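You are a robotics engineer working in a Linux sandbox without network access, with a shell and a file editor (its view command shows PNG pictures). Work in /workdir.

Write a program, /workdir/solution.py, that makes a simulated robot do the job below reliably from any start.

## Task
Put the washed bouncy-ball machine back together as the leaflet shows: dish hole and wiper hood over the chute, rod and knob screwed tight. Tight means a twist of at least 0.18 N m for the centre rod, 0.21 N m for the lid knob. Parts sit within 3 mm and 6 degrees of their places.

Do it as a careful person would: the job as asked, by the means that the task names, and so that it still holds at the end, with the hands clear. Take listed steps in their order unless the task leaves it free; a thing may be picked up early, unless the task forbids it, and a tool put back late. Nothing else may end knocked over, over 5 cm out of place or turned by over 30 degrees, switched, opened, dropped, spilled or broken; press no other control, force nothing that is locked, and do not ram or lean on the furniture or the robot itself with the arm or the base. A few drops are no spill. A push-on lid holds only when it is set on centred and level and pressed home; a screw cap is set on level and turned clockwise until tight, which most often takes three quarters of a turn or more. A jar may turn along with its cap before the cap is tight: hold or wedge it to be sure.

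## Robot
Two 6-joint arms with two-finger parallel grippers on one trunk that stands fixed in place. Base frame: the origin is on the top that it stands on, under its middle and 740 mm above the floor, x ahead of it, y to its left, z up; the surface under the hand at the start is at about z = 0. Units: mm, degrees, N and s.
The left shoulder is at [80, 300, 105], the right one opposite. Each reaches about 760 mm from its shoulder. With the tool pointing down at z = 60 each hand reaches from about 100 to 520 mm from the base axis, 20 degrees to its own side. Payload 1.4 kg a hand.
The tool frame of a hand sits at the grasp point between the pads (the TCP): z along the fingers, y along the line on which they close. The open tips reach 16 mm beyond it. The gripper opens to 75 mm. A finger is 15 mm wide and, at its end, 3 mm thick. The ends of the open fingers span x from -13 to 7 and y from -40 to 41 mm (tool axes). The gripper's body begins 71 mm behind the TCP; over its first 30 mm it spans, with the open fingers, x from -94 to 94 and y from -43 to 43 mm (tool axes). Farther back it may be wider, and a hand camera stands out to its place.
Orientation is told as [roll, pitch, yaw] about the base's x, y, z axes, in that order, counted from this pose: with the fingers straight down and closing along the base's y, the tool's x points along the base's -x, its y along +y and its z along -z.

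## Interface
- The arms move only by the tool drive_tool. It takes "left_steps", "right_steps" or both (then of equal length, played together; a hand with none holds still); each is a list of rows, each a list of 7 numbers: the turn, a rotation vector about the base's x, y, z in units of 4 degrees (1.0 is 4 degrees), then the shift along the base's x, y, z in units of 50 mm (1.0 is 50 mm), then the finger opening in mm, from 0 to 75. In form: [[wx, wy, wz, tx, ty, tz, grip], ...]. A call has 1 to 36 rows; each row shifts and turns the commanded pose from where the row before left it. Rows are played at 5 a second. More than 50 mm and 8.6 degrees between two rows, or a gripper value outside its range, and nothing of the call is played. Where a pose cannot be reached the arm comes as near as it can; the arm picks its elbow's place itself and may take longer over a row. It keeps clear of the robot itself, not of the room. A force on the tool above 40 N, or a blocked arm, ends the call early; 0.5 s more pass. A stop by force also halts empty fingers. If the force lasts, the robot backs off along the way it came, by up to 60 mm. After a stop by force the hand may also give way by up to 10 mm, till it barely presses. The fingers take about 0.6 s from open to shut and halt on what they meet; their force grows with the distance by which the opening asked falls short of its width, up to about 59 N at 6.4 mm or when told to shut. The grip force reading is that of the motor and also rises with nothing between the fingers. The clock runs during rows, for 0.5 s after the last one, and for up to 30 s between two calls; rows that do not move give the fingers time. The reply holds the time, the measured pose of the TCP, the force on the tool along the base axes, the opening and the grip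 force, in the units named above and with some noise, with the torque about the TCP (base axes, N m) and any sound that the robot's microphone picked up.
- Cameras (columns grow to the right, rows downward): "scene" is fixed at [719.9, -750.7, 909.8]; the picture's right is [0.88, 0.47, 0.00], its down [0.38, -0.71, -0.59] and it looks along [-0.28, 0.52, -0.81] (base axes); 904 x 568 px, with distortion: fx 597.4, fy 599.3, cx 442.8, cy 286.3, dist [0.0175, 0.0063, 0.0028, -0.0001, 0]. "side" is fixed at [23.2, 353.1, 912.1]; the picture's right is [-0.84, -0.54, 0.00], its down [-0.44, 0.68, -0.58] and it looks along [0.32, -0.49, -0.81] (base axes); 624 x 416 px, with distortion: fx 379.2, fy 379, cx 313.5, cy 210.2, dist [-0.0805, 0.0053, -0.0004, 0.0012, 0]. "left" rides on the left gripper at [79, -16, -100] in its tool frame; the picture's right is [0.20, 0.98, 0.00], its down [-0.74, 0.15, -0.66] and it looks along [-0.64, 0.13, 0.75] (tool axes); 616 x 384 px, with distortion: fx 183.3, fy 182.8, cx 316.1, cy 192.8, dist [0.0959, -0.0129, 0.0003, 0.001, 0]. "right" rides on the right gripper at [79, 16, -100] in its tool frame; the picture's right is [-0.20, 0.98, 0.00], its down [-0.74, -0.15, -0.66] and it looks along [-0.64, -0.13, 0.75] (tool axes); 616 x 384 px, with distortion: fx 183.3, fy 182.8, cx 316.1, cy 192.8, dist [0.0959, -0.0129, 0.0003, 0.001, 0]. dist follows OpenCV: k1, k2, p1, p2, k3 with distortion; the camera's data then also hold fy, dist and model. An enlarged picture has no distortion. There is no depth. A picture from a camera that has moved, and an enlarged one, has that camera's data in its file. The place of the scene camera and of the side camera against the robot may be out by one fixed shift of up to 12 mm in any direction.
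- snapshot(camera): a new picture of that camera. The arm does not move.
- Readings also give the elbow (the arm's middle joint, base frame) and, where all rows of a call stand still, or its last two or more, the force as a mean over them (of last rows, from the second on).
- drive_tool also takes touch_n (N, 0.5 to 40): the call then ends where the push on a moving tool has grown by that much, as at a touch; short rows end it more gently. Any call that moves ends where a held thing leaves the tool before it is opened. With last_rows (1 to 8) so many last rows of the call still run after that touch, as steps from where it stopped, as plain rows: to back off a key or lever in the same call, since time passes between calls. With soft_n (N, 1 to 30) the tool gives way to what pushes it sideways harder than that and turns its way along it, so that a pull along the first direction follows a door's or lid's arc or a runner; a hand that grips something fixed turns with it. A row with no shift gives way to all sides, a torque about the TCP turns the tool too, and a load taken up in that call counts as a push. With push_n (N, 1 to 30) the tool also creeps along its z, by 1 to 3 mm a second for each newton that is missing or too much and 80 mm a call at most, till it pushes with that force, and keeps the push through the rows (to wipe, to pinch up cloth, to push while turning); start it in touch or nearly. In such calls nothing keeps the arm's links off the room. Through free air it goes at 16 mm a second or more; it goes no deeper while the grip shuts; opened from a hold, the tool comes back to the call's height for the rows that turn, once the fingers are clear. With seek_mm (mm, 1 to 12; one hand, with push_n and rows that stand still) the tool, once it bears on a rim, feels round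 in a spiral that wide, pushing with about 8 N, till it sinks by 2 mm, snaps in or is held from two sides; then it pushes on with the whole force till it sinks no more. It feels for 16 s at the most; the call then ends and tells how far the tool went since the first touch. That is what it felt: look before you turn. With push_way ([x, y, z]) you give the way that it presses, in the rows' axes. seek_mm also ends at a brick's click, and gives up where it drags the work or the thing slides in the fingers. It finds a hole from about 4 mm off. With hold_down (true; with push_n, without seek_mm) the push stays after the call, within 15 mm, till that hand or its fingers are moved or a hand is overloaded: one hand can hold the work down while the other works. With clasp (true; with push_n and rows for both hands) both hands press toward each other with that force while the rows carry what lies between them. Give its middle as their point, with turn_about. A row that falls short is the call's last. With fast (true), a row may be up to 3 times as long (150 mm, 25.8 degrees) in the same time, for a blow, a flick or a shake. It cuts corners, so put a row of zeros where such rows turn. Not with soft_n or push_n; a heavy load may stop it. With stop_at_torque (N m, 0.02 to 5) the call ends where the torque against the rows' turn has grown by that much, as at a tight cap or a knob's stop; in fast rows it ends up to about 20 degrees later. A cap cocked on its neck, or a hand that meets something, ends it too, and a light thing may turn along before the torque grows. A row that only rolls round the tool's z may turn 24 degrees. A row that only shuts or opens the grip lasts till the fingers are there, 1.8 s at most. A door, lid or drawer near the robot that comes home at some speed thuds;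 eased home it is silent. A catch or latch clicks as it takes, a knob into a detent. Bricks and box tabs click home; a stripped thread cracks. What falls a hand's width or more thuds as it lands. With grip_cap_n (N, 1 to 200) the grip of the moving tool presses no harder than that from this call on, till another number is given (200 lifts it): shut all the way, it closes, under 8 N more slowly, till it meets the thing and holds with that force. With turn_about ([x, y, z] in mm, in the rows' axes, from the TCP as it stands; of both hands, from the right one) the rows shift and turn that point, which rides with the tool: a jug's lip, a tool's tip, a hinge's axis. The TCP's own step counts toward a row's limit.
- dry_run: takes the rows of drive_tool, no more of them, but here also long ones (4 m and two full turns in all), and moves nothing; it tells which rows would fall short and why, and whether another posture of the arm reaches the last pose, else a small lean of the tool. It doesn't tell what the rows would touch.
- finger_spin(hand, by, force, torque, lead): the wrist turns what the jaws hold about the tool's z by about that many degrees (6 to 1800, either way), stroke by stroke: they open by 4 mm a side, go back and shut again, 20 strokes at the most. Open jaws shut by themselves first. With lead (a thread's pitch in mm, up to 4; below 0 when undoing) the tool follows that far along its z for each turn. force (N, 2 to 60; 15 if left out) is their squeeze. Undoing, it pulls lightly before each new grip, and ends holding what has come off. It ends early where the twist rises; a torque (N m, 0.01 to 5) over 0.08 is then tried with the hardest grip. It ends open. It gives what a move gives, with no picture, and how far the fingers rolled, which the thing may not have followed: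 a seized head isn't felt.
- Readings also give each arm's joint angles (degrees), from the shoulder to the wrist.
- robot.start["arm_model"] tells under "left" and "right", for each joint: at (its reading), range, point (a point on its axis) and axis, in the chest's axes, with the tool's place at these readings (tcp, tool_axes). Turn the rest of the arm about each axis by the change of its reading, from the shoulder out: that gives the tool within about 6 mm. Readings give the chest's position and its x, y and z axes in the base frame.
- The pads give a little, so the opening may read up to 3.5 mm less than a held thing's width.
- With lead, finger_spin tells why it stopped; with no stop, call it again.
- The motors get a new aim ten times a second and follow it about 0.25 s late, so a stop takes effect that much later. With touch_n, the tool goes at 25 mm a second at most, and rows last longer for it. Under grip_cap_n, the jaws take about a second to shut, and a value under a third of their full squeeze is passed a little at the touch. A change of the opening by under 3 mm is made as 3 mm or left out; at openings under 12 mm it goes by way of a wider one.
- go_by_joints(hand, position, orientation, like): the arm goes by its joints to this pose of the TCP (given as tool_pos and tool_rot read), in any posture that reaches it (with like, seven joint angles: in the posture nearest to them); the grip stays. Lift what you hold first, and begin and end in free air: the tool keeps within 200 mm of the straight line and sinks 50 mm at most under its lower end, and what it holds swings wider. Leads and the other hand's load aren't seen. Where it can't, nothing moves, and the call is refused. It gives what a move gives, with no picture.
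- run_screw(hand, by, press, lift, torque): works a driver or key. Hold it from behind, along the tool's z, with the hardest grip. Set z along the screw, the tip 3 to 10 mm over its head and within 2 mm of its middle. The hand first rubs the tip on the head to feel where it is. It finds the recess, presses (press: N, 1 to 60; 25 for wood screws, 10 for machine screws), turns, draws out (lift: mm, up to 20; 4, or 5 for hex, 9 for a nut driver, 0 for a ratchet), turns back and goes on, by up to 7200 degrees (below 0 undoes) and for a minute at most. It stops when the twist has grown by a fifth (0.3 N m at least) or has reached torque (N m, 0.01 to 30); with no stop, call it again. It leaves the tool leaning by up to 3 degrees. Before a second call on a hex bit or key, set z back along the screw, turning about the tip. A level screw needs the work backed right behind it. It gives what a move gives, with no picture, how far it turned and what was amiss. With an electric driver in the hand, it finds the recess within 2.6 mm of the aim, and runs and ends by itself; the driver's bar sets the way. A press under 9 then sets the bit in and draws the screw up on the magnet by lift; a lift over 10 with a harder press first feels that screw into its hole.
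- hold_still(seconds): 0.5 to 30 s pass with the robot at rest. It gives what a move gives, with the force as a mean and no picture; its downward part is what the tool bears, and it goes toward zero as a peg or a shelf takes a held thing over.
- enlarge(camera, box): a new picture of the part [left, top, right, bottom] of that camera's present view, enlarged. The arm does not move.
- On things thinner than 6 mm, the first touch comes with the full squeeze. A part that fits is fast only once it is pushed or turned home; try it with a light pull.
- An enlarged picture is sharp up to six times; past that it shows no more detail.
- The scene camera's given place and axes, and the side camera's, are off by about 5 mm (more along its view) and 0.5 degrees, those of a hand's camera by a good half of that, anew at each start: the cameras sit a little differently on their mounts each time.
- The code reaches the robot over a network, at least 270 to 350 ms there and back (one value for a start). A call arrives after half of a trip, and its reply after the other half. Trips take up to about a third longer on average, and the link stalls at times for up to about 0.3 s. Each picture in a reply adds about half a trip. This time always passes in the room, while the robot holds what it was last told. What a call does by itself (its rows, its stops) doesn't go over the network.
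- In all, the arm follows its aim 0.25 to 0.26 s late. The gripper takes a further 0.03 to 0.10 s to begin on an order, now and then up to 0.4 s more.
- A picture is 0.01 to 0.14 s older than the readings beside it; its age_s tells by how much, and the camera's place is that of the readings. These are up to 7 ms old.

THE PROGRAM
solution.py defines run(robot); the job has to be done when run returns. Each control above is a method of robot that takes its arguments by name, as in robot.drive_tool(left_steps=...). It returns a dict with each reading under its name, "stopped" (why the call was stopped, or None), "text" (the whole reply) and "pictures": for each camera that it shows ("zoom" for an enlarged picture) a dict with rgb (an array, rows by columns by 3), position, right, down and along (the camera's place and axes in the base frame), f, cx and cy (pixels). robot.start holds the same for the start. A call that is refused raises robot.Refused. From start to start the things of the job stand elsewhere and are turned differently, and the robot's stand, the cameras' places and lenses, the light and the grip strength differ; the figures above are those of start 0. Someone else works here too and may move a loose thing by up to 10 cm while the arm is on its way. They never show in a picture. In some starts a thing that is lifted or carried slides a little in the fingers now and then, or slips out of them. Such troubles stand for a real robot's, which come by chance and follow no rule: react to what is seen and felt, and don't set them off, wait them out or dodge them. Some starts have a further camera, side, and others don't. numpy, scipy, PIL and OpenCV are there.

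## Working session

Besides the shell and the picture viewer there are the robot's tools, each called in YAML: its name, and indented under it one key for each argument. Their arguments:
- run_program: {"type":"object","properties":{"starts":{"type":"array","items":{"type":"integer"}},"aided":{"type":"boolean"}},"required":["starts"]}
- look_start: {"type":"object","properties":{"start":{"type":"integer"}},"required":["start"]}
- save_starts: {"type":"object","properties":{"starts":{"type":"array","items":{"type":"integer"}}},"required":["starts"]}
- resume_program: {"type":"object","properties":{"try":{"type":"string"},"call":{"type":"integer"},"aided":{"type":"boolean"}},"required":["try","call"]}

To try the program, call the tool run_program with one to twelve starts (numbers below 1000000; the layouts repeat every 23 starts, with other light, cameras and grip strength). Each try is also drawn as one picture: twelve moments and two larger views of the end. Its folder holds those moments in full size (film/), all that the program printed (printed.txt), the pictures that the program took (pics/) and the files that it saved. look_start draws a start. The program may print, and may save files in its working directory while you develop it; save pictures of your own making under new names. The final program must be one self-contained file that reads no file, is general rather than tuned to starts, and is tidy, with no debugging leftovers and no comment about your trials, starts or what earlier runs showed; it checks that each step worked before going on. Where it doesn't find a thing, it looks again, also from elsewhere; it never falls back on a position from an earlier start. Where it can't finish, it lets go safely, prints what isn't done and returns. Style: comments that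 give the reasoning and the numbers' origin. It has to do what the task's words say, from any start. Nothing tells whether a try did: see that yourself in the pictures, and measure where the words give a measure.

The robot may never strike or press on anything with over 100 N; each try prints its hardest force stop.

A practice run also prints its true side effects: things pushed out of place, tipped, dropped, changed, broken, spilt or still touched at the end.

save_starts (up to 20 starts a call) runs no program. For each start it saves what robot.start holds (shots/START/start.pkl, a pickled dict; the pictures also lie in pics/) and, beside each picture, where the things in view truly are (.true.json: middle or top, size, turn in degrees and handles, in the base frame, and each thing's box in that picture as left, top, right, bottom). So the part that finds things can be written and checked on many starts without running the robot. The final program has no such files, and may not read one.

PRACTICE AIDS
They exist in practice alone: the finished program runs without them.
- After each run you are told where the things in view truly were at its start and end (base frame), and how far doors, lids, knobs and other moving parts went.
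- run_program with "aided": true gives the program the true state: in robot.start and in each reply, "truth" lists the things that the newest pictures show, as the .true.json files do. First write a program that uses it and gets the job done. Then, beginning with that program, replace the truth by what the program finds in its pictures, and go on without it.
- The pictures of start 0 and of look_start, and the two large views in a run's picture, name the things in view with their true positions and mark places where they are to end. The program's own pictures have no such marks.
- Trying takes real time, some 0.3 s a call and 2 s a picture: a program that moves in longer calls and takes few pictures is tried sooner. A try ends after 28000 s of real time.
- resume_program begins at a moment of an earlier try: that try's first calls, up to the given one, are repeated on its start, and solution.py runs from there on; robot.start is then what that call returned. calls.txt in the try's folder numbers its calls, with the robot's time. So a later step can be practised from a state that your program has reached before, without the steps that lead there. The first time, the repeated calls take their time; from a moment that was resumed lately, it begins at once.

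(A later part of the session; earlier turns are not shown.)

View /workdir/view/a.png

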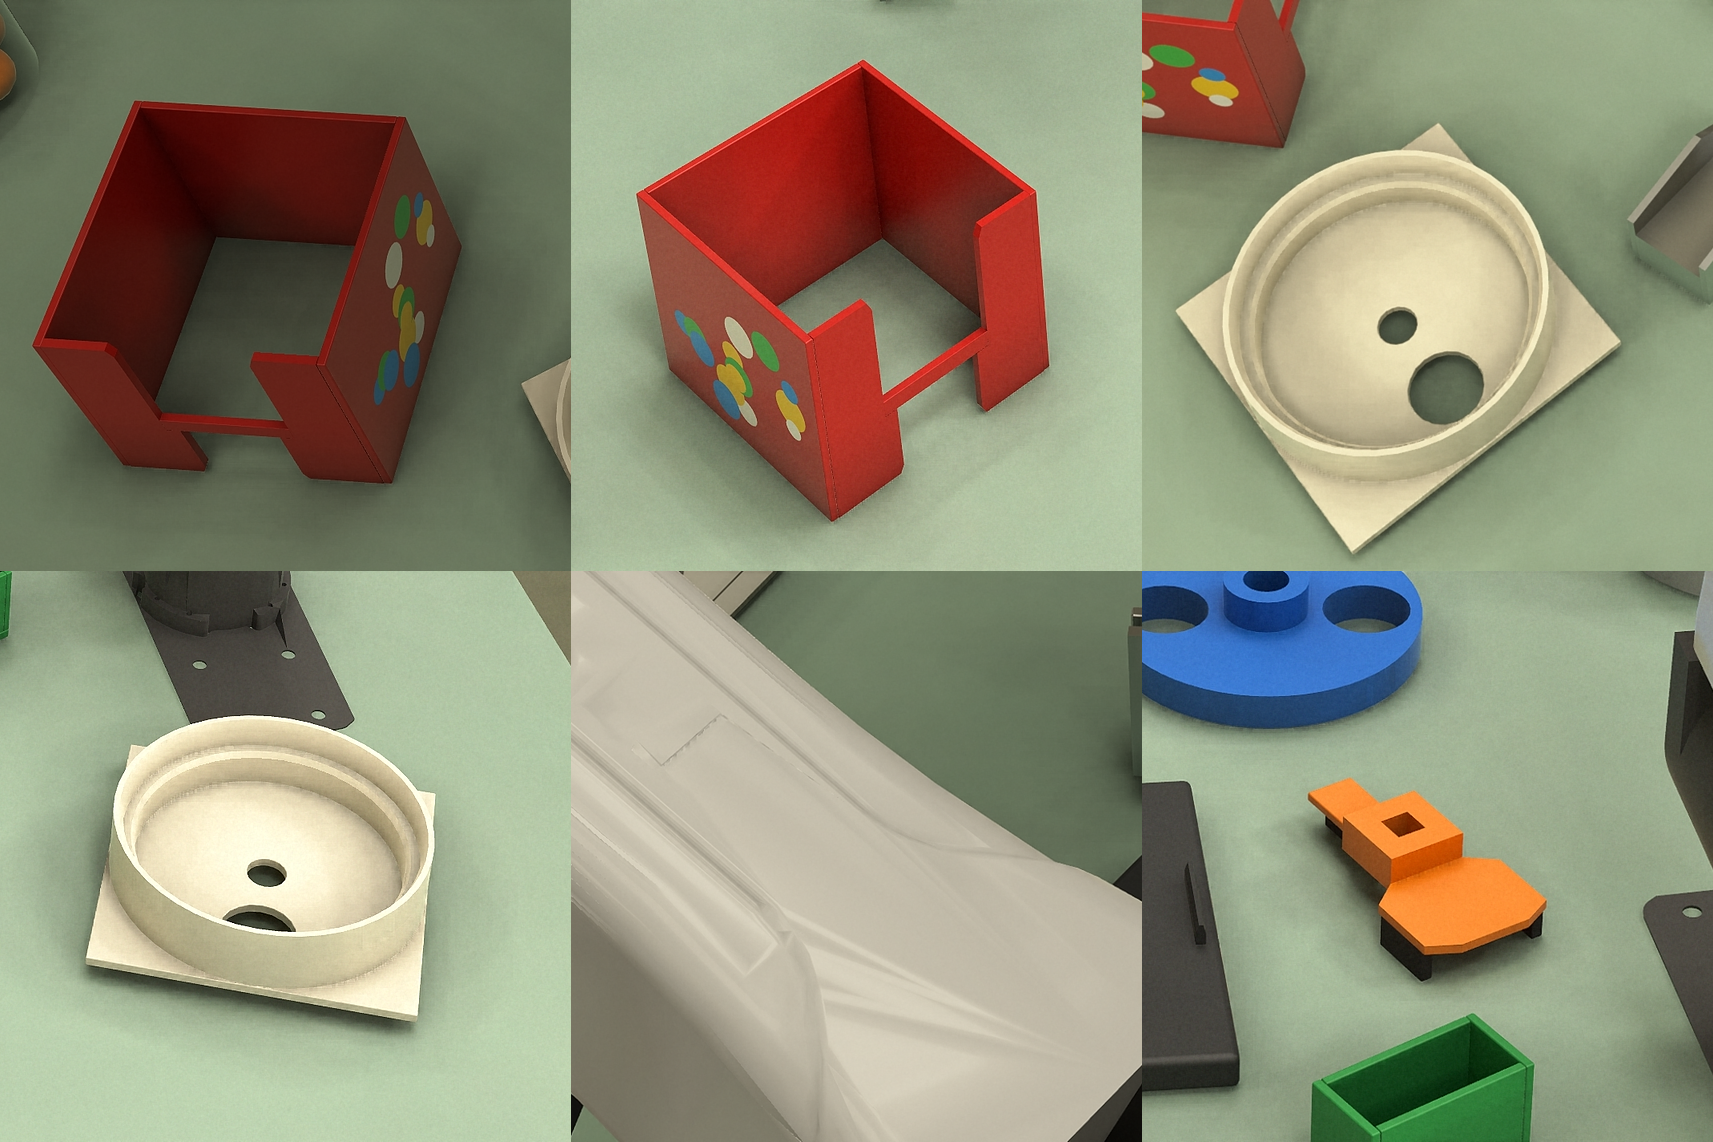

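View /workdir/view/b.png

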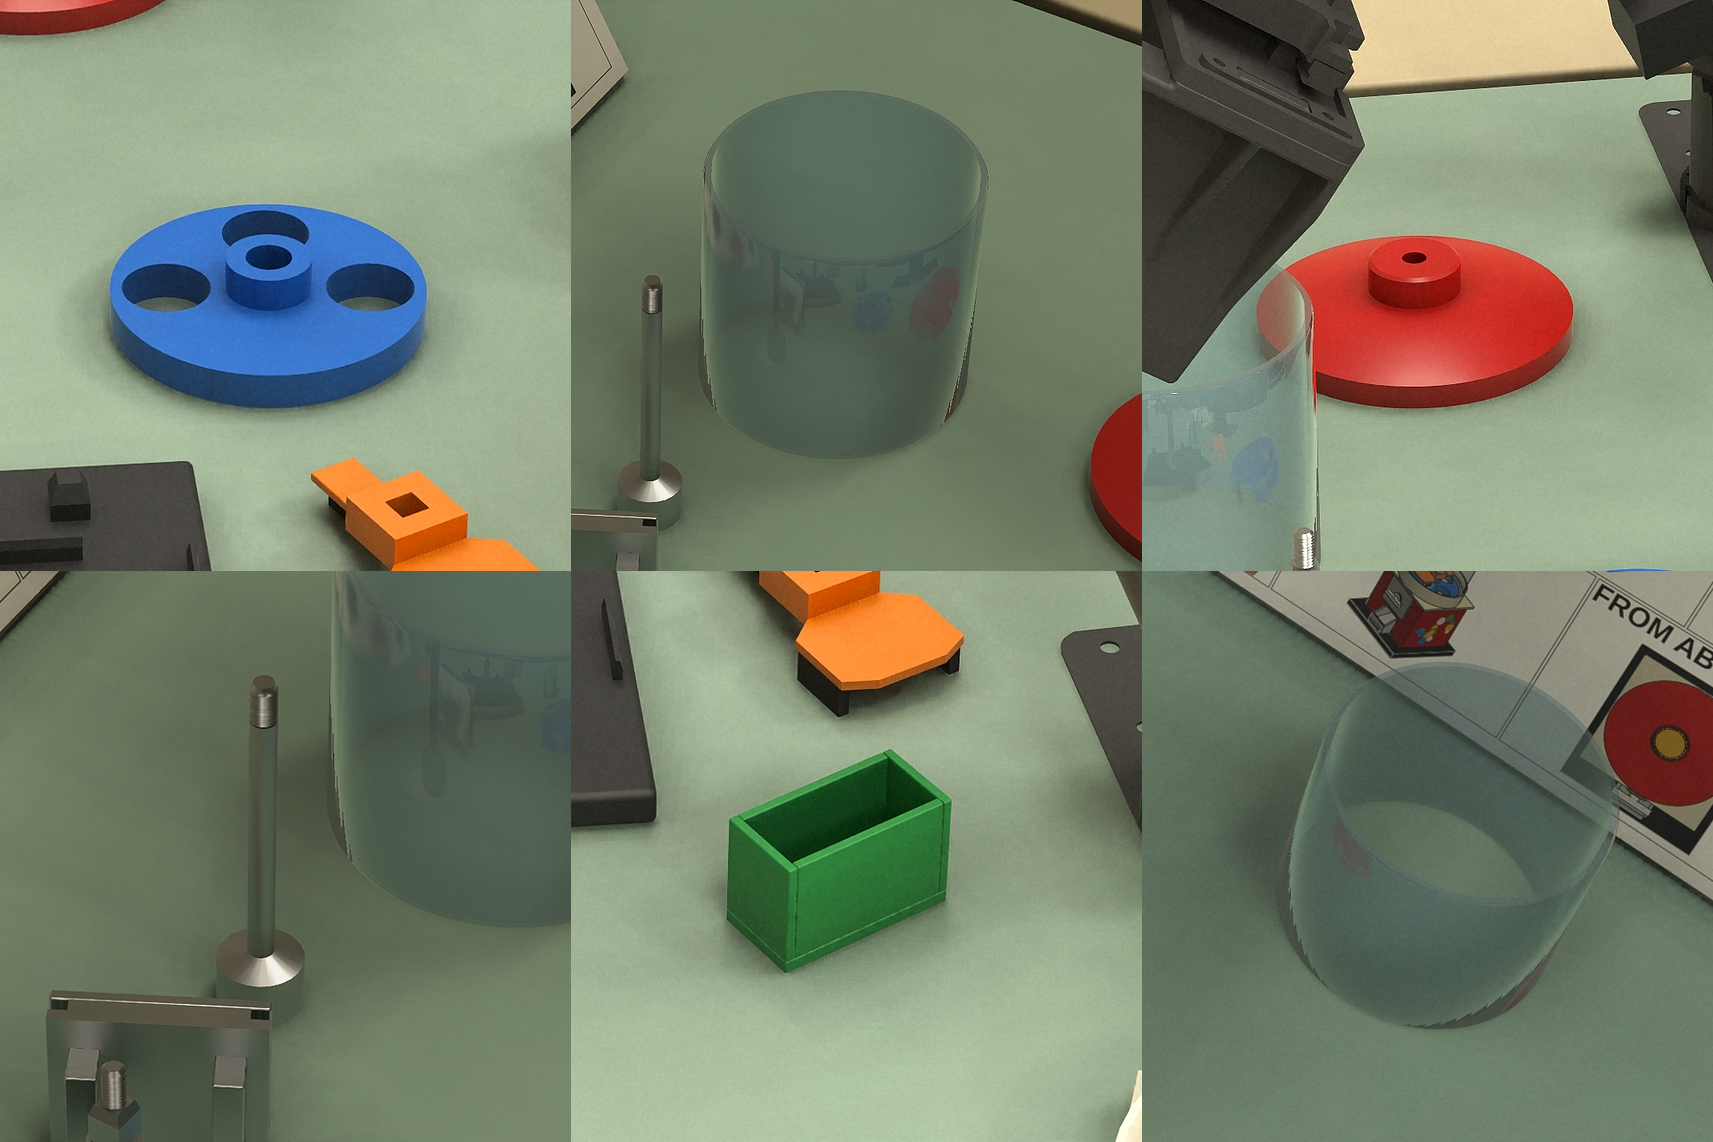

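```bash
mkdir -p /workdir/src; cd /workdir
cat > src/a_geo.py <<'EOF'
import time

import cv2
import numpy as np
from scipy.spatial.transform import Rotation

UP = np.array([0.0, 0.0, 1.0])


# ---------------------------------------------------------------- poses
# A pose is a 4 x 4 matrix in mm. A twist is [turn (degrees), shift (mm)].

def pose(R=None, p=(0, 0, 0)):
    T = np.eye(4)
    if R is not None:
        T[:3, :3] = R
    T[:3, 3] = p
    return T


def turn(w):
    """Rotation matrix of a rotation vector in degrees."""
    return cv2.Rodrigues(np.radians(np.asarray(w, float)))[0]


def turn_of(R):
    return np.degrees(Rotation.from_matrix(R).as_rotvec())


def flat(x, y, z=0.0, yaw=0.0):
    return pose(turn([0, 0, yaw]), (x, y, z))


def inv(T):
    return pose(T[:3, :3].T, -T[:3, :3].T @ T[:3, 3])


def apply(T, X):
    return np.asarray(X, float) @ T[:3, :3].T + T[:3, 3]


def shifted(T, v):
    return pose(T[:3, :3], T[:3, 3] + v)


def raised(T, dz):
    return shifted(T, UP * dz)


def twisted(T, d, about=None):
    """T after the twist d (base axes) about a point, by default its own origin."""
    c = T[:3, 3] if about is None else np.asarray(about, float)
    R = turn(d[:3])
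    return pose(R @ T[:3, :3], R @ (T[:3, 3] - c) + c + d[3:])


def twist_to(A, B):
    """The twist about A's origin that takes A to B."""
    return np.r_[turn_of(B[:3, :3] @ A[:3, :3].T), B[:3, 3] - A[:3, 3]]


def yaw_of(T):
    return np.degrees(np.arctan2(T[1, 0] - T[0, 1], T[0, 0] + T[1, 1]))


def tilt_of(T):
    return np.degrees(np.arccos(np.clip(T[2, 2], -1, 1)))


def wrap(a, period=360.0):
    return (a + period / 2) % period - period / 2


def norm(v):
    return float(np.linalg.norm(v))


def unit(v):
    return v / np.maximum(np.linalg.norm(v, axis=-1, keepdims=True), 1e-9)
EOF
cat > src/b_kin.py <<'EOF'


# ---------------------------------------------------------------- arm kinematics
# Link sizes as worked out from robot.start["arm_model"]. The six joints are counted in the
# right arm's sense; the left arm reports its 1st, 5th and 6th joint mirrored.

SIDES = ("left", "right")
BASE = {"left": np.array([60.0, 300.0, 105.0]), "right": np.array([60.0, -300.0, 105.0])}
SHOULDER_OUT, UPPER, FORE, FORE_OFF, WRIST, HAND, TCP_OFF = 20.0, 264.0, 245.0, 60.0, 74.0, 166.3, 44.0
JOINT_RANGE = {"right": np.array([[-148, -88, 2, -88, -88, -118], [173, 118, 175, 88, 88, 118]], float),
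               "left": np.array([[-173, -88, 2, -88, -88, -118], [148, 118, 175, 88, 88, 118]], float)}
TOOL_DOWN = np.diag([-1.0, 1.0, -1.0])


def joints_of(side, reading):
    q = np.delete(np.array(reading[side + "_joint angles"], float), 2) - [0, 0, 0, 0, 90, 0]
    return q * [-1, 1, 1, 1, -1, -1] if side == "left" else q


def tool_of(side, reading):
    R = Rotation.from_euler("xyz", reading[side + "_tool_rot"], degrees=True).as_matrix()
    return pose(R @ TOOL_DOWN, reading[side + "_tool_pos"])


def chain(side, q):
    """Frames of the six links, each with its origin on its joint, and of the tool."""
    steps = (((0, 0, 1), BASE[side]), ((0, 1, 0), (SHOULDER_OUT, 0, 0)), ((0, 1, 0), (0, 0, UPPER)),
             ((0, 1, 0), (-FORE_OFF, 0, FORE)), ((1, 0, 0), (0, 0, WRIST)), ((0, 0, 1), (0, 0, 0)))
    T, frames = np.eye(4), []
    for angle, (axis, place) in zip(q, steps):
        T = T @ pose(turn(np.multiply(axis, angle)), place)
        frames.append(T)
    return frames + [T @ pose(p=(TCP_OFF, 0, HAND))]


def solve_joints(side, T):
    """Joint angles for tool poses (..., 4, 4), elbow up, and the least room to a joint's end."""
    x, z = T[..., :3, 0], T[..., :3, 2]
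    w = T[..., :3, 3] - TCP_OFF * x - HAND * z - BASE[side]
    q1 = np.arctan2(w[..., 1], w[..., 0])
    c, s = np.cos(q1), np.sin(q1)
    ahead, across = (lambda v: c * v[..., 0] + s * v[..., 1]), (lambda v: c * v[..., 1] - s * v[..., 0])
    pitch = np.arctan2(ahead(z), z[..., 2]) % (2 * np.pi)
    q5 = -np.arcsin(np.clip(across(z), -1, 1))
    q6 = np.arctan2(across(x), across(T[..., :3, 1]))
    r = ahead(w) - SHOULDER_OUT - WRIST * np.sin(pitch)
    h = w[..., 2] - WRIST * np.cos(pitch)
    fore = np.hypot(FORE, FORE_OFF)
    cos_bend = (r * r + h * h - UPPER ** 2 - fore ** 2) / (2 * UPPER * fore)
    bend = np.arccos(np.clip(cos_bend, -1, 1))
    q2 = np.arctan2(r, h) - np.arctan2(fore * np.sin(bend), UPPER + fore * np.cos(bend))
    q3 = bend + np.arctan2(FORE_OFF, FORE)
    q = np.degrees(np.stack([q1, q2, q3, pitch - q2 - q3, q5, q6], -1))
    low, high = JOINT_RANGE[side]
    room = np.minimum(q - low, high - q).min(-1)
    # A nearly straight elbow counts as a joint's end as well.
    room = np.minimum(room, np.degrees(bend) - 18)
    return q, np.where(np.abs(cos_bend) < 1, room, -90.0)
EOF
cat > /tmp/t.py <<'EOF'
import pickle
exec(open('src/a_geo.py').read()+open('src/b_kin.py').read())
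np.set_printoptions(precision=2,suppress=True,linewidth=200)
for s in (0,5,13,20):
    d=pickle.load(open(f'shots/{s}/start.pkl','rb'))
    for side in SIDES:
        q=joints_of(side,d); T=tool_of(side,d)
        print(s,side,twist_to(chain(side,q)[-1],T), solve_joints(side,T)[0]-q, d['arm_model'][side]['point'][0], d['chest position'])
        p=d['pictures'][side]
        C=pose(np.c_[p['right'],p['down'],p['along']],p['position'])
        print('   ',(inv(T)@C)[:3].ravel(),p['f'],p['cx'],p['cy'],p['rgb'].shape)
EOF
python3 /tmp/t.py
```

```text
0 left [-0.01 -0.    0.   -0.03  0.12  0.  ] [ 0.02 -0.01  0.01 -0.    0.01  0.02] [60.0, 300.0, -40.9] [0.1, -0.0, 104.9]
    [  0.2   -0.74  -0.64  79.31   0.98   0.15   0.13 -16.61  -0.    -0.66   0.75 -99.77] 183.3 316.1 192.8 (384, 616, 3)
0 right [ 0.01 -0.   -0.   -0.06 -0.05  0.53] [-0.01 -0.01 -0.11  0.11 -0.01 -0.01] [60.0, -300.0, -40.9] [0.1, -0.0, 104.9]
    [  -0.2    -0.74   -0.64   79.02    0.98   -0.15   -0.13   16.15   -0.     -0.66    0.75 -100.02] 183.3 316.1 192.8 (384, 616, 3)
5 left [-0.01 -0.    0.    0.03  0.06 -0.2 ] [ 0.01  0.    0.04 -0.05  0.01  0.01] [60.0, 300.0, -40.9] [-0.0, -0.0, 104.8]
    [  0.2   -0.74  -0.64  79.43   0.98   0.15   0.13 -16.96   0.    -0.66   0.75 -99.7 ] 183.3 316.1 192.8 (384, 616, 3)
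5 right [ 0.02 -0.   -0.   -0.23  0.26 -0.03] [ 0.03 -0.06  0.09 -0.04 -0.02  0.03] [60.0, -300.0, -40.9] [-0.0, -0.0, 104.8]
    [  -0.2    -0.74   -0.64   78.51    0.98   -0.15   -0.13   15.95    0.     -0.66    0.75 -100.21] 183.3 316.1 192.8 (384, 616, 3)
13 left [-0.01  0.1   0.   -0.34  0.3  -0.11] [0.06 0.02 0.03 0.05 0.01 0.06] [60.0, 300.0, -40.9] [0.1, 0.1, 104.9]
    [  0.2   -0.74  -0.64  79.37   0.98   0.15   0.13 -16.12   0.    -0.66   0.75 -99.38] 183.3 316.1 192.8 (384, 616, 3)
13 right [-0.02  0.    0.1  -0.14  0.26  0.24] [ 0.06 -0.03 -0.01  0.05  0.02 -0.04] [60.0, -300.0, -40.9] [0.1, 0.1, 104.9]
    [  -0.2    -0.74   -0.64   79.06    0.98   -0.15   -0.13   16.17    0.     -0.66    0.75 -100.13] 183.3 316.1 192.8 (384, 616, 3)
20 left [-0.   -0.    0.   -0.02 -0.37 -0.02] [-0.05 -0.01  0.02 -0.01  0.   -0.05] [60.0, 300.0, -40.9] [-0.1, -0.1, 105.1]
    [  0.2   -0.74  -0.64  78.67   0.98   0.15   0.13 -15.6    0.    -0.66   0.75 -99.71] 183.3 316.1 192.8 (384, 616, 3)
20 right [ 0.01 -0.   -0.   -0.05  0.43 -0.05] [ 0.06 -0.01  0.03 -0.02 -0.01  0.06] [60.0, -300.0, -40.9] [-0.1, -0.1, 105.1]
    [  -0.2    -0.74   -0.64   78.56    0.98   -0.15   -0.13   16.44    0.     -0.66    0.75 -100.32] 183.3 316.1 192.8 (384, 616, 3)
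```

```bash
cd /workdir; cat > src/c_shape.py <<'EOF'


# ---------------------------------------------------------------- solids and shapes
# A shape is a union of convex hulls and lathed solids. It gives three things: its edges (to
# fit it to pictures), its triangles (to tell what hides what) and distances (to keep clear).

STEP = 1.5  # mm between the samples on an edge


class Hull:
    def __init__(self, corners):
        h = ConvexHull(np.array(corners, float))
        self.tris = h.points[h.simplices]
        self.planes = np.unique(h.equations.round(6), axis=0)
        self.cones, pts, tan = [], [], []
        for i, others in enumerate(h.neighbors):
            for k, j in enumerate(others):
                if i < j and h.equations[i, :3] @ h.equations[j, :3] < 0.999:
                    a, b = np.delete(self.tris[i], k, 0)
                    n = max(1, int(norm(b - a) / STEP))
                    pts.append(a + np.outer((np.arange(n) + 0.5) / n, b - a))
                    tan.append(np.tile(unit(b - a), (n, 1)))
        self.pts, self.tan = np.vstack(pts), np.vstack(tan)

    def distance(self, X):
        return (X @ self.planes[:, :3].T + self.planes[:, 3]).max(-1)


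def ring(r, z, at=(0, 0)):
    """Samples and tangents of a level circle."""
    a = np.linspace(0, 2 * np.pi, max(12, int(2 * np.pi * r / STEP)), endpoint=False)
    c, s = np.cos(a), np.sin(a)
    return np.c_[at[0] + r * c, at[1] + r * s, z + 0 * a], np.c_[-s, c, 0 * a]


class Lathe:
    """A closed outline of (radius, z) corners, turned about the z axis."""

    def __init__(self, outline):
        self.a = np.array(outline, float)
        self.b = np.roll(self.a, -1, 0)
        n = 32 if self.a[:, 0].max() > 25 else 14
        angles = np.linspace(0, 2 * np.pi, n + 1)
        rim = lambda r, z: np.c_[r * np.cos(angles), r * np.sin(angles), z + 0 * angles]
        tris, rings, self.cones = [], [], []
        for before, a, b in zip(np.roll(self.a, 1, 0), self.a, self.b):
            A, B = rim(*a), rim(*b)
            if a[0] > 0:
                tris.append(np.stack([A[:-1], A[1:], B[1:]], 1))
                if unit(a - before) @ unit(b - a) < 0.94:
                    rings.append(ring(*a))
            if b[0] > 0:
                tris.append(np.stack([A[:-1], B[1:], B[:-1]], 1))
            if a[1] != b[1] and min(a[0], b[0]) > 0:
                self.cones.append((*a, *b))
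        self.tris = np.vstack(tris)
        self.pts, self.tan = (np.vstack(part) for part in zip(*rings))

    def distance(self, X):
        p = np.stack([np.hypot(X[..., 0], X[..., 1]), X[..., 2]], -1)[..., None, :] - self.a
        e = self.b - self.a
        t = np.clip((p * e).sum(-1) / (e * e).sum(-1), 0, 1)
        d = np.linalg.norm(p - t[..., None] * e, axis=-1)[..., self.a[:, 0] + self.b[:, 0] > 0].min(-1)
        spans = (p[..., 1] > 0) != (p[..., 1] > e[:, 1])
        outward = p[..., 0] < e[:, 0] * p[..., 1] / np.where(e[:, 1] == 0, 1, e[:, 1])
        return np.where((spans & outward).sum(-1) % 2 == 1, -d, d)


def box(x0, x1, y0, y1, z0, z1):
    return Hull([(x, y, z) for x in (x0, x1) for y in (y0, y1) for z in (z0, z1)])


def prism(axis, outline, a, b):
    """A convex outline (in the two other axes, in their order) drawn out along an axis."""
    return Hull([np.insert(np.array(p, float), "xyz".index(axis), e) for p in outline for e in (a, b)])


class Shape:
    def __init__(self, solids, marks=()):
        """marks: further (samples, tangents) that lie on the surface, such as the rims of holes."""
        self.solids = solids
        self.tris = np.vstack([s.tris for s in solids])
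        self.cones = [c for s in solids for c in s.cones]
        pts, tan = np.vstack([s.pts for s in solids]), np.vstack([s.tan for s in solids])
        # Where solids meet flush, the material fills half or all of a small circle round the edge.
        u = unit(np.cross(tan, [0.31, 0.57, 0.76]))
        v = np.cross(tan, u)
        angles = np.linspace(0.05, 0.05 + 2 * np.pi, 24, endpoint=False)
        filled = sum(self.distance(pts + 0.05 * (np.cos(a) * u + np.sin(a) * v)) < 0 for a in angles)
        real = (filled != 12) & (filled < 24)
        self.pts = np.vstack([pts[real]] + [m[0] for m in marks])
        self.tan = np.vstack([tan[real]] + [m[1] for m in marks])
        corners = self.tris.reshape(-1, 3)
        self.low, self.high = corners.min(0), corners.max(0)
        self.middle = (self.low + self.high) / 2
        self.radius = np.linalg.norm(corners - self.middle, axis=1).max()
        self.corners = corners[ConvexHull(corners).vertices]

    def distance(self, X):
        return np.min([s.distance(X) for s in self.solids], 0)

    def edges(self, eye):
        """Edge samples and tangents, with the outlines that round faces show to this eye."""
        pts, tan = [self.pts], [self.tan]
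        far, bearing = np.hypot(eye[0], eye[1]), np.arctan2(eye[1], eye[0])
        for r0, z0, r1, z1 in self.cones:
            reach = (r0 + (r1 - r0) * (eye[2] - z0) / (z1 - z0)) / max(far, 1e-6)
            n = int(np.hypot(r1 - r0, z1 - z0) / STEP)
            if abs(reach) < 1 and n > 0:
                for a in (bearing - np.arccos(reach), bearing + np.arccos(reach)):
                    A, B = (np.array([r * np.cos(a), r * np.sin(a), z]) for r, z in ((r0, z0), (r1, z1)))
                    pts.append(A + np.outer((np.arange(n) + 0.5) / n, B - A))
                    tan.append(np.tile(unit(B - A), (n, 1)))
        return np.vstack(pts), np.vstack(tan)


def hidden(X, eye, tris, slack=1.2):
    """Which points lie more than slack mm behind one of the triangles, seen from eye."""
    out = np.zeros(len(X), bool)
    if len(X) == 0 or len(tris) == 0:
        return out
    V = tris - eye
    det = np.linalg.det(V)
    V, det = V[np.abs(det) > 1], det[np.abs(det) > 1]
    # A ray meets a triangle where it is a mix of the rays to the corners with no negative share.
    rows = [(np.cross(V[:, (k + 1) % 3], V[:, (k + 2) % 3]) / det[:, None]).T.astype(np.float32) for k in range(3)]
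    D = X - eye
    D = (D - slack * unit(D)).astype(np.float32)
    for i in range(0, len(X), 256):
        a, b, c = (D[i:i + 256] @ m for m in rows)
        out[i:i + 256] = ((np.minimum(np.minimum(a, b), c) > 2e-3) & (a + b + c > 1)).any(1)
    return out
EOF
sed -i 's/^from scipy.spatial.transform import Rotation/from scipy.spatial import ConvexHull\nfrom scipy.spatial.transform import Rotation/' src/a_geo.py
cat > src/e_view.py <<'EOF'


# ---------------------------------------------------------------- pictures

class View:
    """An enlarged (so undistorted) picture; told is the camera's pose as the robot reports it."""

    def __init__(self, camera, picture):
        self.camera, self.rgb = camera, picture["rgb"]
        self.f, self.centre = picture["f"], np.array([picture["cx"], picture["cy"]], float)
        axes = np.c_[picture["right"], picture["down"], picture["along"]]
        self.told = pose(Rotation.from_matrix(axes).as_matrix(), picture["position"])
        self.T = self.told
        self.size = np.array(self.rgb.shape[1::-1])
        self.blockers = np.zeros((0, 3, 3))
        self._log = None

    @property
    def log(self):
        """Log brightness, so that an edge counts the same in shadow and in light."""
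        if self._log is None:
            self._log = cv2.GaussianBlur(np.log(self.rgb.astype(np.float32) + 25), (0, 0), 0.9)
        return self._log

    def project(self, X):
        x = (np.asarray(X, float) - self.T[:3, 3]) @ self.T[:3, :3]
        depth = np.maximum(x[..., 2], 1.0)
        return x[..., :2] / depth[..., None] * self.f + self.centre, depth

    def ray(self, uv):
        uv = (np.asarray(uv, float) - self.centre) / self.f
        return np.concatenate([uv, np.ones_like(uv[..., :1])], -1) @ self.T[:3, :3].T

    def on_level(self, uv, z):
        d = self.ray(uv)
        return self.T[:3, 3] + d * ((z - self.T[2, 3]) / np.minimum(d[..., 2:], -1e-3))

    def shows(self, uv, border=3):
        return ((uv > border) & (uv < self.size - 1 - border)).all(-1)

    def outline(self, shape, T, others=(), most=600):
        """Visible edge samples of a shape: their points in its frame and their normals in the picture."""
        back = inv(T)
        eye = apply(back, self.T[:3, 3])
        pts, tan = shape.edges(eye)
        if len(pts) > 2 * most:
            pick = np.linspace(0, len(pts) - 1, 2 * most).astype(int)
            pts, tan = pts[pick], tan[pick]
        uv, depth = self.project(apply(T, pts))
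        along = self.project(apply(T, pts + tan))[0] - uv
        # Edges seen nearly end on have no clear direction.
        keep = self.shows(uv) & (depth > 20) & (np.linalg.norm(along, axis=1) * depth > 0.3 * self.f)
        keep[keep] = ~hidden(pts[keep], eye, shape.tris)
        for tris in (self.blockers, *others):
            keep[keep] = ~hidden(apply(T, pts[keep]), self.T[:3, 3], tris)
        return pts[keep], unit(along[keep])[:, ::-1] * [1, -1]

    def edges_across(self, uv, normal, reach, count=4):
        """The strongest edges on a line across each sample: their offsets (px) and strengths (0 to 1)."""
        s = np.arange(-reach - 2, reach + 3, dtype=np.float32)
        line = (uv[:, None] + s[:, None] * normal[:, None]).astype(np.float32)
        side = (normal[:, None, ::-1] * [1, -1]).astype(np.float32)
        level = sum(cv2.remap(self.log, line + k * side, None, cv2.INTER_LINEAR, borderMode=cv2.BORDER_REPLICATE)
                    for k in (-4, -2, 0, 2, 4)) / 5
        d = (level[:, 2:] - level[:, :-2]) / 2
        # Grain and soft shadows are mostly grey, so a change of hue counts double.
        grey = d.mean(-1, keepdims=True)
        g = np.sqrt(grey[..., 0] ** 2 + 4 * ((d - grey) ** 2).mean(-1))
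        a, b, c = g[:, :-2], g[:, 1:-1], g[:, 2:]
        peak = np.where((b > a) & (b >= c), b, 0)
        offset = s[2:-2] + 0.5 * (a - c) / np.minimum(a - 2 * b + c, -1e-6)
        best = np.argsort(-peak, axis=1)[:, :count]
        peak = np.take_along_axis(peak, best, 1) ** 3
        return np.where(peak > 0, np.take_along_axis(offset, best, 1), 0), peak / (peak + FAINT ** 3)

    def directions(self, shrink, blur=1.0):
        """Edge directions as unit vectors of the doubled angle, in a picture shrunk that many times."""
        small = cv2.resize(self.log, None, fx=1 / shrink, fy=1 / shrink, interpolation=cv2.INTER_AREA)
        small = 2 * small - small.mean(-1, keepdims=True)
        gx, gy = (cv2.Scharr(small, cv2.CV_32F, i, 1 - i, scale=1 / 32) for i in (1, 0))
        J = np.dstack([(gx * gx - gy * gy).mean(-1), 2 * (gx * gy).mean(-1)])
        power = (gx * gx + gy * gy).mean(-1)
        # Measured against the neighbourhood, a strong edge is no wider than a faint one.
        J /= (0.5 * power + cv2.GaussianBlur(power, (0, 0), 1.5) + (1.3 * FAINT) ** 2)[..., None]
        return cv2.GaussianBlur(J, (0, 0), blur)

    def slide(self, field, shrink, uv, normal, reach):
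        """How well an outline matches the direction field at each shift of up to reach field pixels."""
        at = np.rint((uv + 0.5) / shrink - 0.5).astype(int)
        low = at.min(0)
        stamp = np.zeros((*(at.max(0) - low + 1)[::-1], 2), np.float32)
        doubled = np.c_[normal[:, 0] ** 2 - normal[:, 1] ** 2, 2 * normal[:, 0] * normal[:, 1]]
        np.add.at(stamp, tuple((at - low).T[::-1]), doubled / len(uv))
        move = np.float32([[1, 0, reach - low[0]], [0, 1, reach - low[1]]])
        part = cv2.warpAffine(field, move, (stamp.shape[1] + 2 * reach, stamp.shape[0] + 2 * reach), flags=0)
        return cv2.matchTemplate(part, stamp, cv2.TM_CCORR)


FAINT = 0.012  # change of log brightness per pixel at which an edge counts half
EOF
cat > dev.py <<'EOF'
import glob,pickle,json,sys,os
def load(*names):
    src=''.join(open('/workdir/src/'+f).read() for f in sorted(os.listdir('/workdir/src')) if f[0] in names and f.endswith('.py'))
    return src
def draw(view,items,scale=1,crop=None,gain=1.0):
    import cv2,numpy as np
    im=np.clip(view.rgb[...,::-1]*float(gain),0,255).astype(np.uint8)
    if scale!=1: im=cv2.resize(im,None,fx=scale,fy=scale,interpolation=cv2.INTER_CUBIC)
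    for X,col in items:
        uv,_=view.project(X)
        for u in (uv+0.5)*scale-0.5:
            if abs(u).max()<5000: cv2.circle(im,(int(u[0]*16),int(u[1]*16)),10,col,-1,cv2.LINE_AA,4)
    return im
def tile(ims,cols,path,size=None):
    import cv2,numpy as np
    h=max(i.shape[0] for i in ims); w=max(i.shape[1] for i in ims)
    if size: w,h=size; ims=[cv2.resize(i,(w,h),interpolation=cv2.INTER_AREA) for i in ims]
    ims=[np.pad(i,((0,h-i.shape[0]),(0,w-i.shape[1]),(0,0))) for i in ims]
    while len(ims)%cols: ims.append(np.zeros_like(ims[0]))
    cv2.imwrite(path,np.vstack([np.hstack(ims[i:i+cols]) for i in range(0,len(ims),cols)]))
EOF
cat > /tmp/prog.py <<'EOF'
import pickle
def rows_to(A,B,grip,step=30,ang=6):
    d=twist_to(A,B); n=int(max(1,np.ceil(max(norm(d[:3])/ang,norm(d[3:])/step))))
    return [list(d[:3]/n/4)+list(d[3:]/n/50)+[grip]]*n
def run(robot):
    r=robot.start; out=[]
    T={t['name']:t for t in r['truth']}
    def go(side,B,grip=75):
        nonlocal r
        for _ in range(2):
            rows=rows_to(tool_of(side,r),B,grip)
            while rows:
                r=robot.drive_tool(**{side+'_steps':rows[:36]}); rows=rows[36:]
    # arms folded outward to clear the view
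    for side,s in (('left',1),('right',-1)):
        go(side,chain(side,[0,-10,75,75,0,0])[-1])
    def zoom(c,X,rad,tag):
        p=robot.start['pictures'][c]; v=View(c,p); u,z=v.project(X)
        h=max(rad*v.f/z,v.size[1]/12)
        if not v.shows(u): return
        z=robot.enlarge(camera=c,box=[int(max(0,u[0]-h)),int(max(0,u[1]-h)),int(min(v.size[0],u[0]+h)),int(min(v.size[1],u[1]+h))])
        out.append((tag,c,T.get(tag),z['pictures']['zoom'],{k:v for k,v in r.items() if k not in('pictures','truth')}))
    for n,t in T.items():
        if any(w in n for w in ('leaflet','tape','jar','fish')): continue
        for c in robot.start['pictures']:
            if c in ('scene','side'): zoom(c,t['centre'],0.45*norm(t['size']),n)
    for c in robot.start['pictures']:
        if c in ('scene','side'):
            zoom(c,np.array(T['machine foot']['centre'])+[0,0,60],30,'post')
            for side in SIDES: zoom(c,apply(tool_of(side,r),[-20,0,-90]),130,side)
    pickle.dump(out,open('zooms.pkl','wb'))
EOF
python3 -c "
import dev
open('solution.py','w').write(dev.load('a','b','c','e')+open('/tmp/prog.py').read())"
```

```text
(no output)
```

run_program:
  starts: [5,13,16,17,8]
  aided: true

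```text
start 5: the program ran to its end; ended at 20 s after 33 calls; force stops 0; side effects: none; picture: runs/005_start5/film.png
truly, at the start (base frame, mm): machine foot middle [298.0, -83.0, 82.0], turned -179.0 degrees; coin cup middle [180.0, -179.0, 18.0], turned -22.0 degrees; ball chute middle [437.0, 145.0, 17.0], turned -107.0 degrees; machine body middle [601.0, -53.0, 50.0], turned -131.0 degrees; coin mechanism middle [449.0, -106.0, 27.0], turned -130.0 degrees; hopper dish middle [182.0, 123.0, 19.0], turned 180.0 degrees; pocket wheel middle [222.0, -358.0, 12.0], turned -154.0 degrees; wiper plate middle [441.0, -219.0, 12.0], turned 159.0 degrees; clear globe middle [333.0, -604.0, 50.0], turned -156.0 degrees; machine lid middle [83.0, -545.0, 16.0], turned 23.0 degrees; centre rod middle [482.0, -415.0, 58.0], turned -52.0 degrees; lid knob middle [505.0, -354.0, 10.0], turned 169.0 degrees; sealed jar of bouncy balls middle [670.0, 180.0, 61.0], turned -90.0 degrees; ball machine leaflet middle [657.0, -487.0, 133.0], turned -91.0 degrees; red tape gun middle [229.0, 654.0, 29.0], turned 10.0 degrees
truly, at the end (base frame, mm): machine foot middle [298.0, -83.0, 82.0], turned -179.0 degrees; coin cup middle [180.0, -179.0, 18.0], turned -22.0 degrees; ball chute middle [437.0, 145.0, 17.0], turned -107.0 degrees; machine body middle [601.0, -53.0, 50.0], turned -131.0 degrees; coin mechanism middle [449.0, -106.0, 27.0], turned -130.0 degrees; hopper dish middle [182.0, 123.0, 19.0], turned 180.0 degrees; pocket wheel middle [222.0, -358.0, 12.0], turned -154.0 degrees; wiper plate middle [441.0, -219.0, 12.0], turned 159.0 degrees; clear globe middle [333.0, -604.0, 50.0], turned -156.0 degrees; machine lid middle [83.0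, -545.0, 16.0], turned 23.0 degrees; centre rod middle [482.0, -415.0, 58.0], turned -52.0 degrees; lid knob middle [505.0, -354.0, 10.0], turned 169.0 degrees; sealed jar of bouncy balls middle [670.0, 180.0, 61.0], turned -90.0 degrees; ball machine leaflet middle [657.0, -487.0, 133.0], turned -91.0 degrees

start 13: the program ran to its end; ended at 22 s after 34 calls; force stops 0; side effects: none; picture: runs/005_start13/film.png
truly, at the start (base frame, mm): machine foot middle [233.0, 350.0, 82.0], turned 92.0 degrees; coin cup middle [195.0, 212.0, 18.0], turned 135.0 degrees; ball chute middle [377.0, 509.0, 17.0], turned -87.0 degrees; machine body middle [501.0, 352.0, 50.0], turned -168.0 degrees; coin mechanism middle [363.0, 317.0, 27.0], turned -106.0 degrees; hopper dish middle [90.0, 562.0, 19.0], turned 35.0 degrees; pocket wheel middle [208.0, 70.0, 12.0], turned 95.0 degrees; wiper plate middle [329.0, 195.0, 12.0], turned -119.0 degrees; clear globe middle [355.0, -151.0, 50.0], turned -177.0 degrees; machine lid middle [154.0, -105.0, 16.0], turned 65.0 degrees; centre rod middle [438.0, 70.0, 58.0], turned -97.0 degrees; lid knob middle [303.0, 90.0, 10.0], turned -43.0 degrees; ball machine leaflet middle [596.0, -7.0, 133.0], turned -89.0 degrees; red toy fish middle [270.0, -615.0, 20.0], turned -65.0 degrees
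truly, at the end (base frame, mm): machine foot middle [233.0, 350.0, 82.0], turned 92.0 degrees; coin cup middle [195.0, 212.0, 18.0], turned 135.0 degrees; ball chute middle [377.0, 509.0, 17.0], turned -87.0 degrees; machine body middle [501.0, 352.0, 50.0], turned -168.0 degrees; coin mechanism middle [363.0, 317.0, 27.0], turned -106.0 degrees; hopper dish middle [90.0, 562.0, 19.0], turned 35.0 degrees; pocket wheel middle [208.0, 70.0, 12.0], turned 95.0 degrees; wiper plate middle [329.0, 195.0, 12.0], turned -119.0 degrees; clear globe middle [355.0, -151.0, 50.0], turned -177.0 degrees; machine lid middle [154.0, -105.0, 16.0], turned 65.0 degrees; centre rod middle [438.0, 70.0, 58.0], turned -97.0 degrees; lid knob middle [303.0, 90.0, 10.0], turned -43.0 degrees; red toy fish middle [270.0, -615.0, 20.0], turned -65.0 degrees; ball machine leaflet middle [596.0, -7.0, 133.0], turned -89.0 degrees

start 16: the program ran to its end; ended at 22 s after 34 calls; force stops 0; side effects: none; picture: runs/005_start16/film.png
truly, at the start (base frame, mm): machine foot middle [344.0, -49.0, 82.0], turned 100.0 degrees; coin cup middle [375.0, 96.0, 18.0], turned -21.0 degrees; ball chute middle [555.0, 93.0, 17.0], turned 143.0 degrees; machine body middle [538.0, 237.0, 50.0], turned 103.0 degrees; coin mechanism middle [516.0, -1.0, 27.0], turned 152.0 degrees; hopper dish middle [205.0, 129.0, 19.0], turned 72.0 degrees; pocket wheel middle [234.0, -283.0, 12.0], turned -94.0 degrees; wiper plate middle [369.0, -270.0, 12.0], turned 156.0 degrees; clear globe middle [370.0, -565.0, 50.0], turned -109.0 degrees; machine lid middle [143.0, -496.0, 16.0], turned 43.0 degrees; centre rod middle [498.0, -279.0, 58.0], turned -87.0 degrees; lid knob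 middle [268.0, -432.0, 10.0], turned -95.0 degrees; ball machine leaflet middle [644.0, -347.0, 133.0], turned -92.0 degrees; sealed jar of bouncy balls middle [670.0, 280.0, 61.0], turned -90.0 degrees
truly, at the end (base frame, mm): machine foot middle [344.0, -49.0, 82.0], turned 100.0 degrees; coin cup middle [375.0, 96.0, 18.0], turned -21.0 degrees; ball chute middle [555.0, 93.0, 17.0], turned 143.0 degrees; machine body middle [538.0, 237.0, 50.0], turned 103.0 degrees; coin mechanism middle [516.0, -1.0, 27.0], turned 152.0 degrees; hopper dish middle [205.0, 129.0, 19.0], turned 72.0 degrees; pocket wheel middle [234.0, -283.0, 12.0], turned -94.0 degrees; wiper plate middle [369.0, -270.0, 12.0], turned 156.0 degrees; clear globe middle [370.0, -565.0, 50.0], turned -109.0 degrees; machine lid middle [143.0, -496.0, 16.0], turned 43.0 degrees; centre rod middle [498.0, -279.0, 58.0], turned -87.0 degrees; lid knob middle [268.0, -432.0, 10.0], turned -95.0 degrees; ball machine leaflet middle [644.0, -347.0, 133.0], turned -92.0 degrees; sealed jar of bouncy balls middle [670.0, 280.0, 61.0], turned -90.0 degrees

start 17: the program ran to its end; ended at 24 s after 34 calls; force stops 0; side effects: none; picture: runs/005_start17/film.png
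truly, at the start (base frame, mm): machine foot middle [261.0, 23.0, 82.0], turned 180.0 degrees; coin cup middle [535.0, 80.0, 18.0], turned -7.0 degrees; ball chute middle [508.0, -3.0, 17.0], turned 59.0 degrees; machine body middle [448.0, 326.0, 50.0], turned 91.0 degrees; coin mechanism middle [199.0, 238.0, 27.0], turned -5.0 degrees; hopper dish middle [188.0, 378.0, 19.0], turned -3.0 degrees; pocket wheel middle [240.0, -162.0, 12.0], turned -95.0 degrees; wiper plate middle [485.0, -125.0, 12.0], turned -82.0 degrees; clear globe middle [432.0, -462.0, 50.0], turned 13.0 degrees; machine lid middle [235.0, -348.0, 16.0], turned 49.0 degrees; centre rod middle [363.0, -238.0, 58.0], turned -76.0 degrees; lid knob middle [351.0, 149.0, 10.0], turned 121.0 degrees; ball machine leaflet middle [661.0, -297.0, 133.0], turned -89.0 degrees; sealed jar of bouncy balls middle [670.0, 380.0, 61.0], turned -90.0 degrees
truly, at the end (base frame, mm): machine foot middle [261.0, 23.0, 82.0], turned 180.0 degrees; coin cup middle [535.0, 80.0, 18.0], turned -7.0 degrees; ball chute middle [508.0, -3.0, 17.0], turned 59.0 degrees; machine body middle [448.0, 326.0, 50.0], turned 91.0 degrees; coin mechanism middle [199.0, 238.0, 27.0], turned -5.0 degrees; hopper dish middle [188.0, 378.0, 19.0], turned -3.0 degrees; pocket wheel middle [240.0, -162.0, 12.0], turned -95.0 degrees; wiper plate middle [485.0, -125.0, 12.0], turned -82.0 degrees; clear globe middle [432.0, -462.0, 50.0], turned 13.0 degrees; machine lid middle [235.0, -348.0, 16.0], turned 49.0 degrees; centre rod middle [363.0, -238.0, 58.0], turned -76.0 degrees; lid knob middle [351.0, 149.0, 10.0], turned 121.0 degrees; ball machine leaflet middle [661.0, -297.0, 133.0], turned -89.0 degrees; sealed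 jar of bouncy balls middle [670.0, 380.0, 61.0], turned -90.0 degrees

start 8: the program ran to its end; ended at 24 s after 33 calls; force stops 0; side effects: none; picture: runs/005_start8/film.png
truly, at the start (base frame, mm): machine foot middle [300.0, -160.0, 82.0], turned 76.0 degrees; coin cup middle [155.0, -79.0, 18.0], turned 95.0 degrees; ball chute middle [547.0, -32.0, 17.0], turned -100.0 degrees; machine body middle [360.0, 65.0, 50.0], turned -133.0 degrees; coin mechanism middle [491.0, 142.0, 27.0], turned -71.0 degrees; hopper dish middle [157.0, 56.0, 19.0], turned 29.0 degrees; pocket wheel middle [317.0, -365.0, 12.0], turned 116.0 degrees; wiper plate middle [538.0, -137.0, 12.0], turned 109.0 degrees; clear globe middle [389.0, -597.0, 50.0], turned -167.0 degrees; machine lid middle [122.0, -500.0, 16.0], turned 86.0 degrees; centre rod middle [427.0, -387.0, 58.0], turned -106.0 degrees; lid knob middle [450.0, -164.0, 10.0], turned 2.0 degrees; ball machine leaflet middle [624.0, -399.0, 133.0], turned -90.0 degrees; sealed jar of bouncy balls middle [670.0, 280.0, 61.0], turned -90.0 degrees
truly, at the end (base frame, mm): machine foot middle [300.0, -160.0, 82.0], turned 76.0 degrees; coin cup middle [155.0, -79.0, 18.0], turned 95.0 degrees; ball chute middle [547.0, -32.0, 17.0], turned -100.0 degrees; machine body middle [360.0, 65.0, 50.0], turned -133.0 degrees; coin mechanism middle [491.0, 142.0, 27.0], turned -71.0 degrees; hopper dish middle [157.0, 56.0, 19.0], turned 29.0 degrees; pocket wheel middle [317.0, -365.0, 12.0], turned 116.0 degrees; wiper plate middle [538.0, -137.0, 12.0], turned 109.0 degrees; clear globe middle [389.0, -597.0, 50.0], turned -167.0 degrees; machine lid middle [122.0, -500.0, 16.0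], turned 86.0 degrees; centre rod middle [427.0, -387.0, 58.0], turned -106.0 degrees; lid knob middle [450.0, -164.0, 10.0], turned 2.0 degrees; ball machine leaflet middle [624.0, -399.0, 133.0], turned -90.0 degrees; sealed jar of bouncy balls middle [670.0, 280.0, 61.0], turned -90.0 degrees
```

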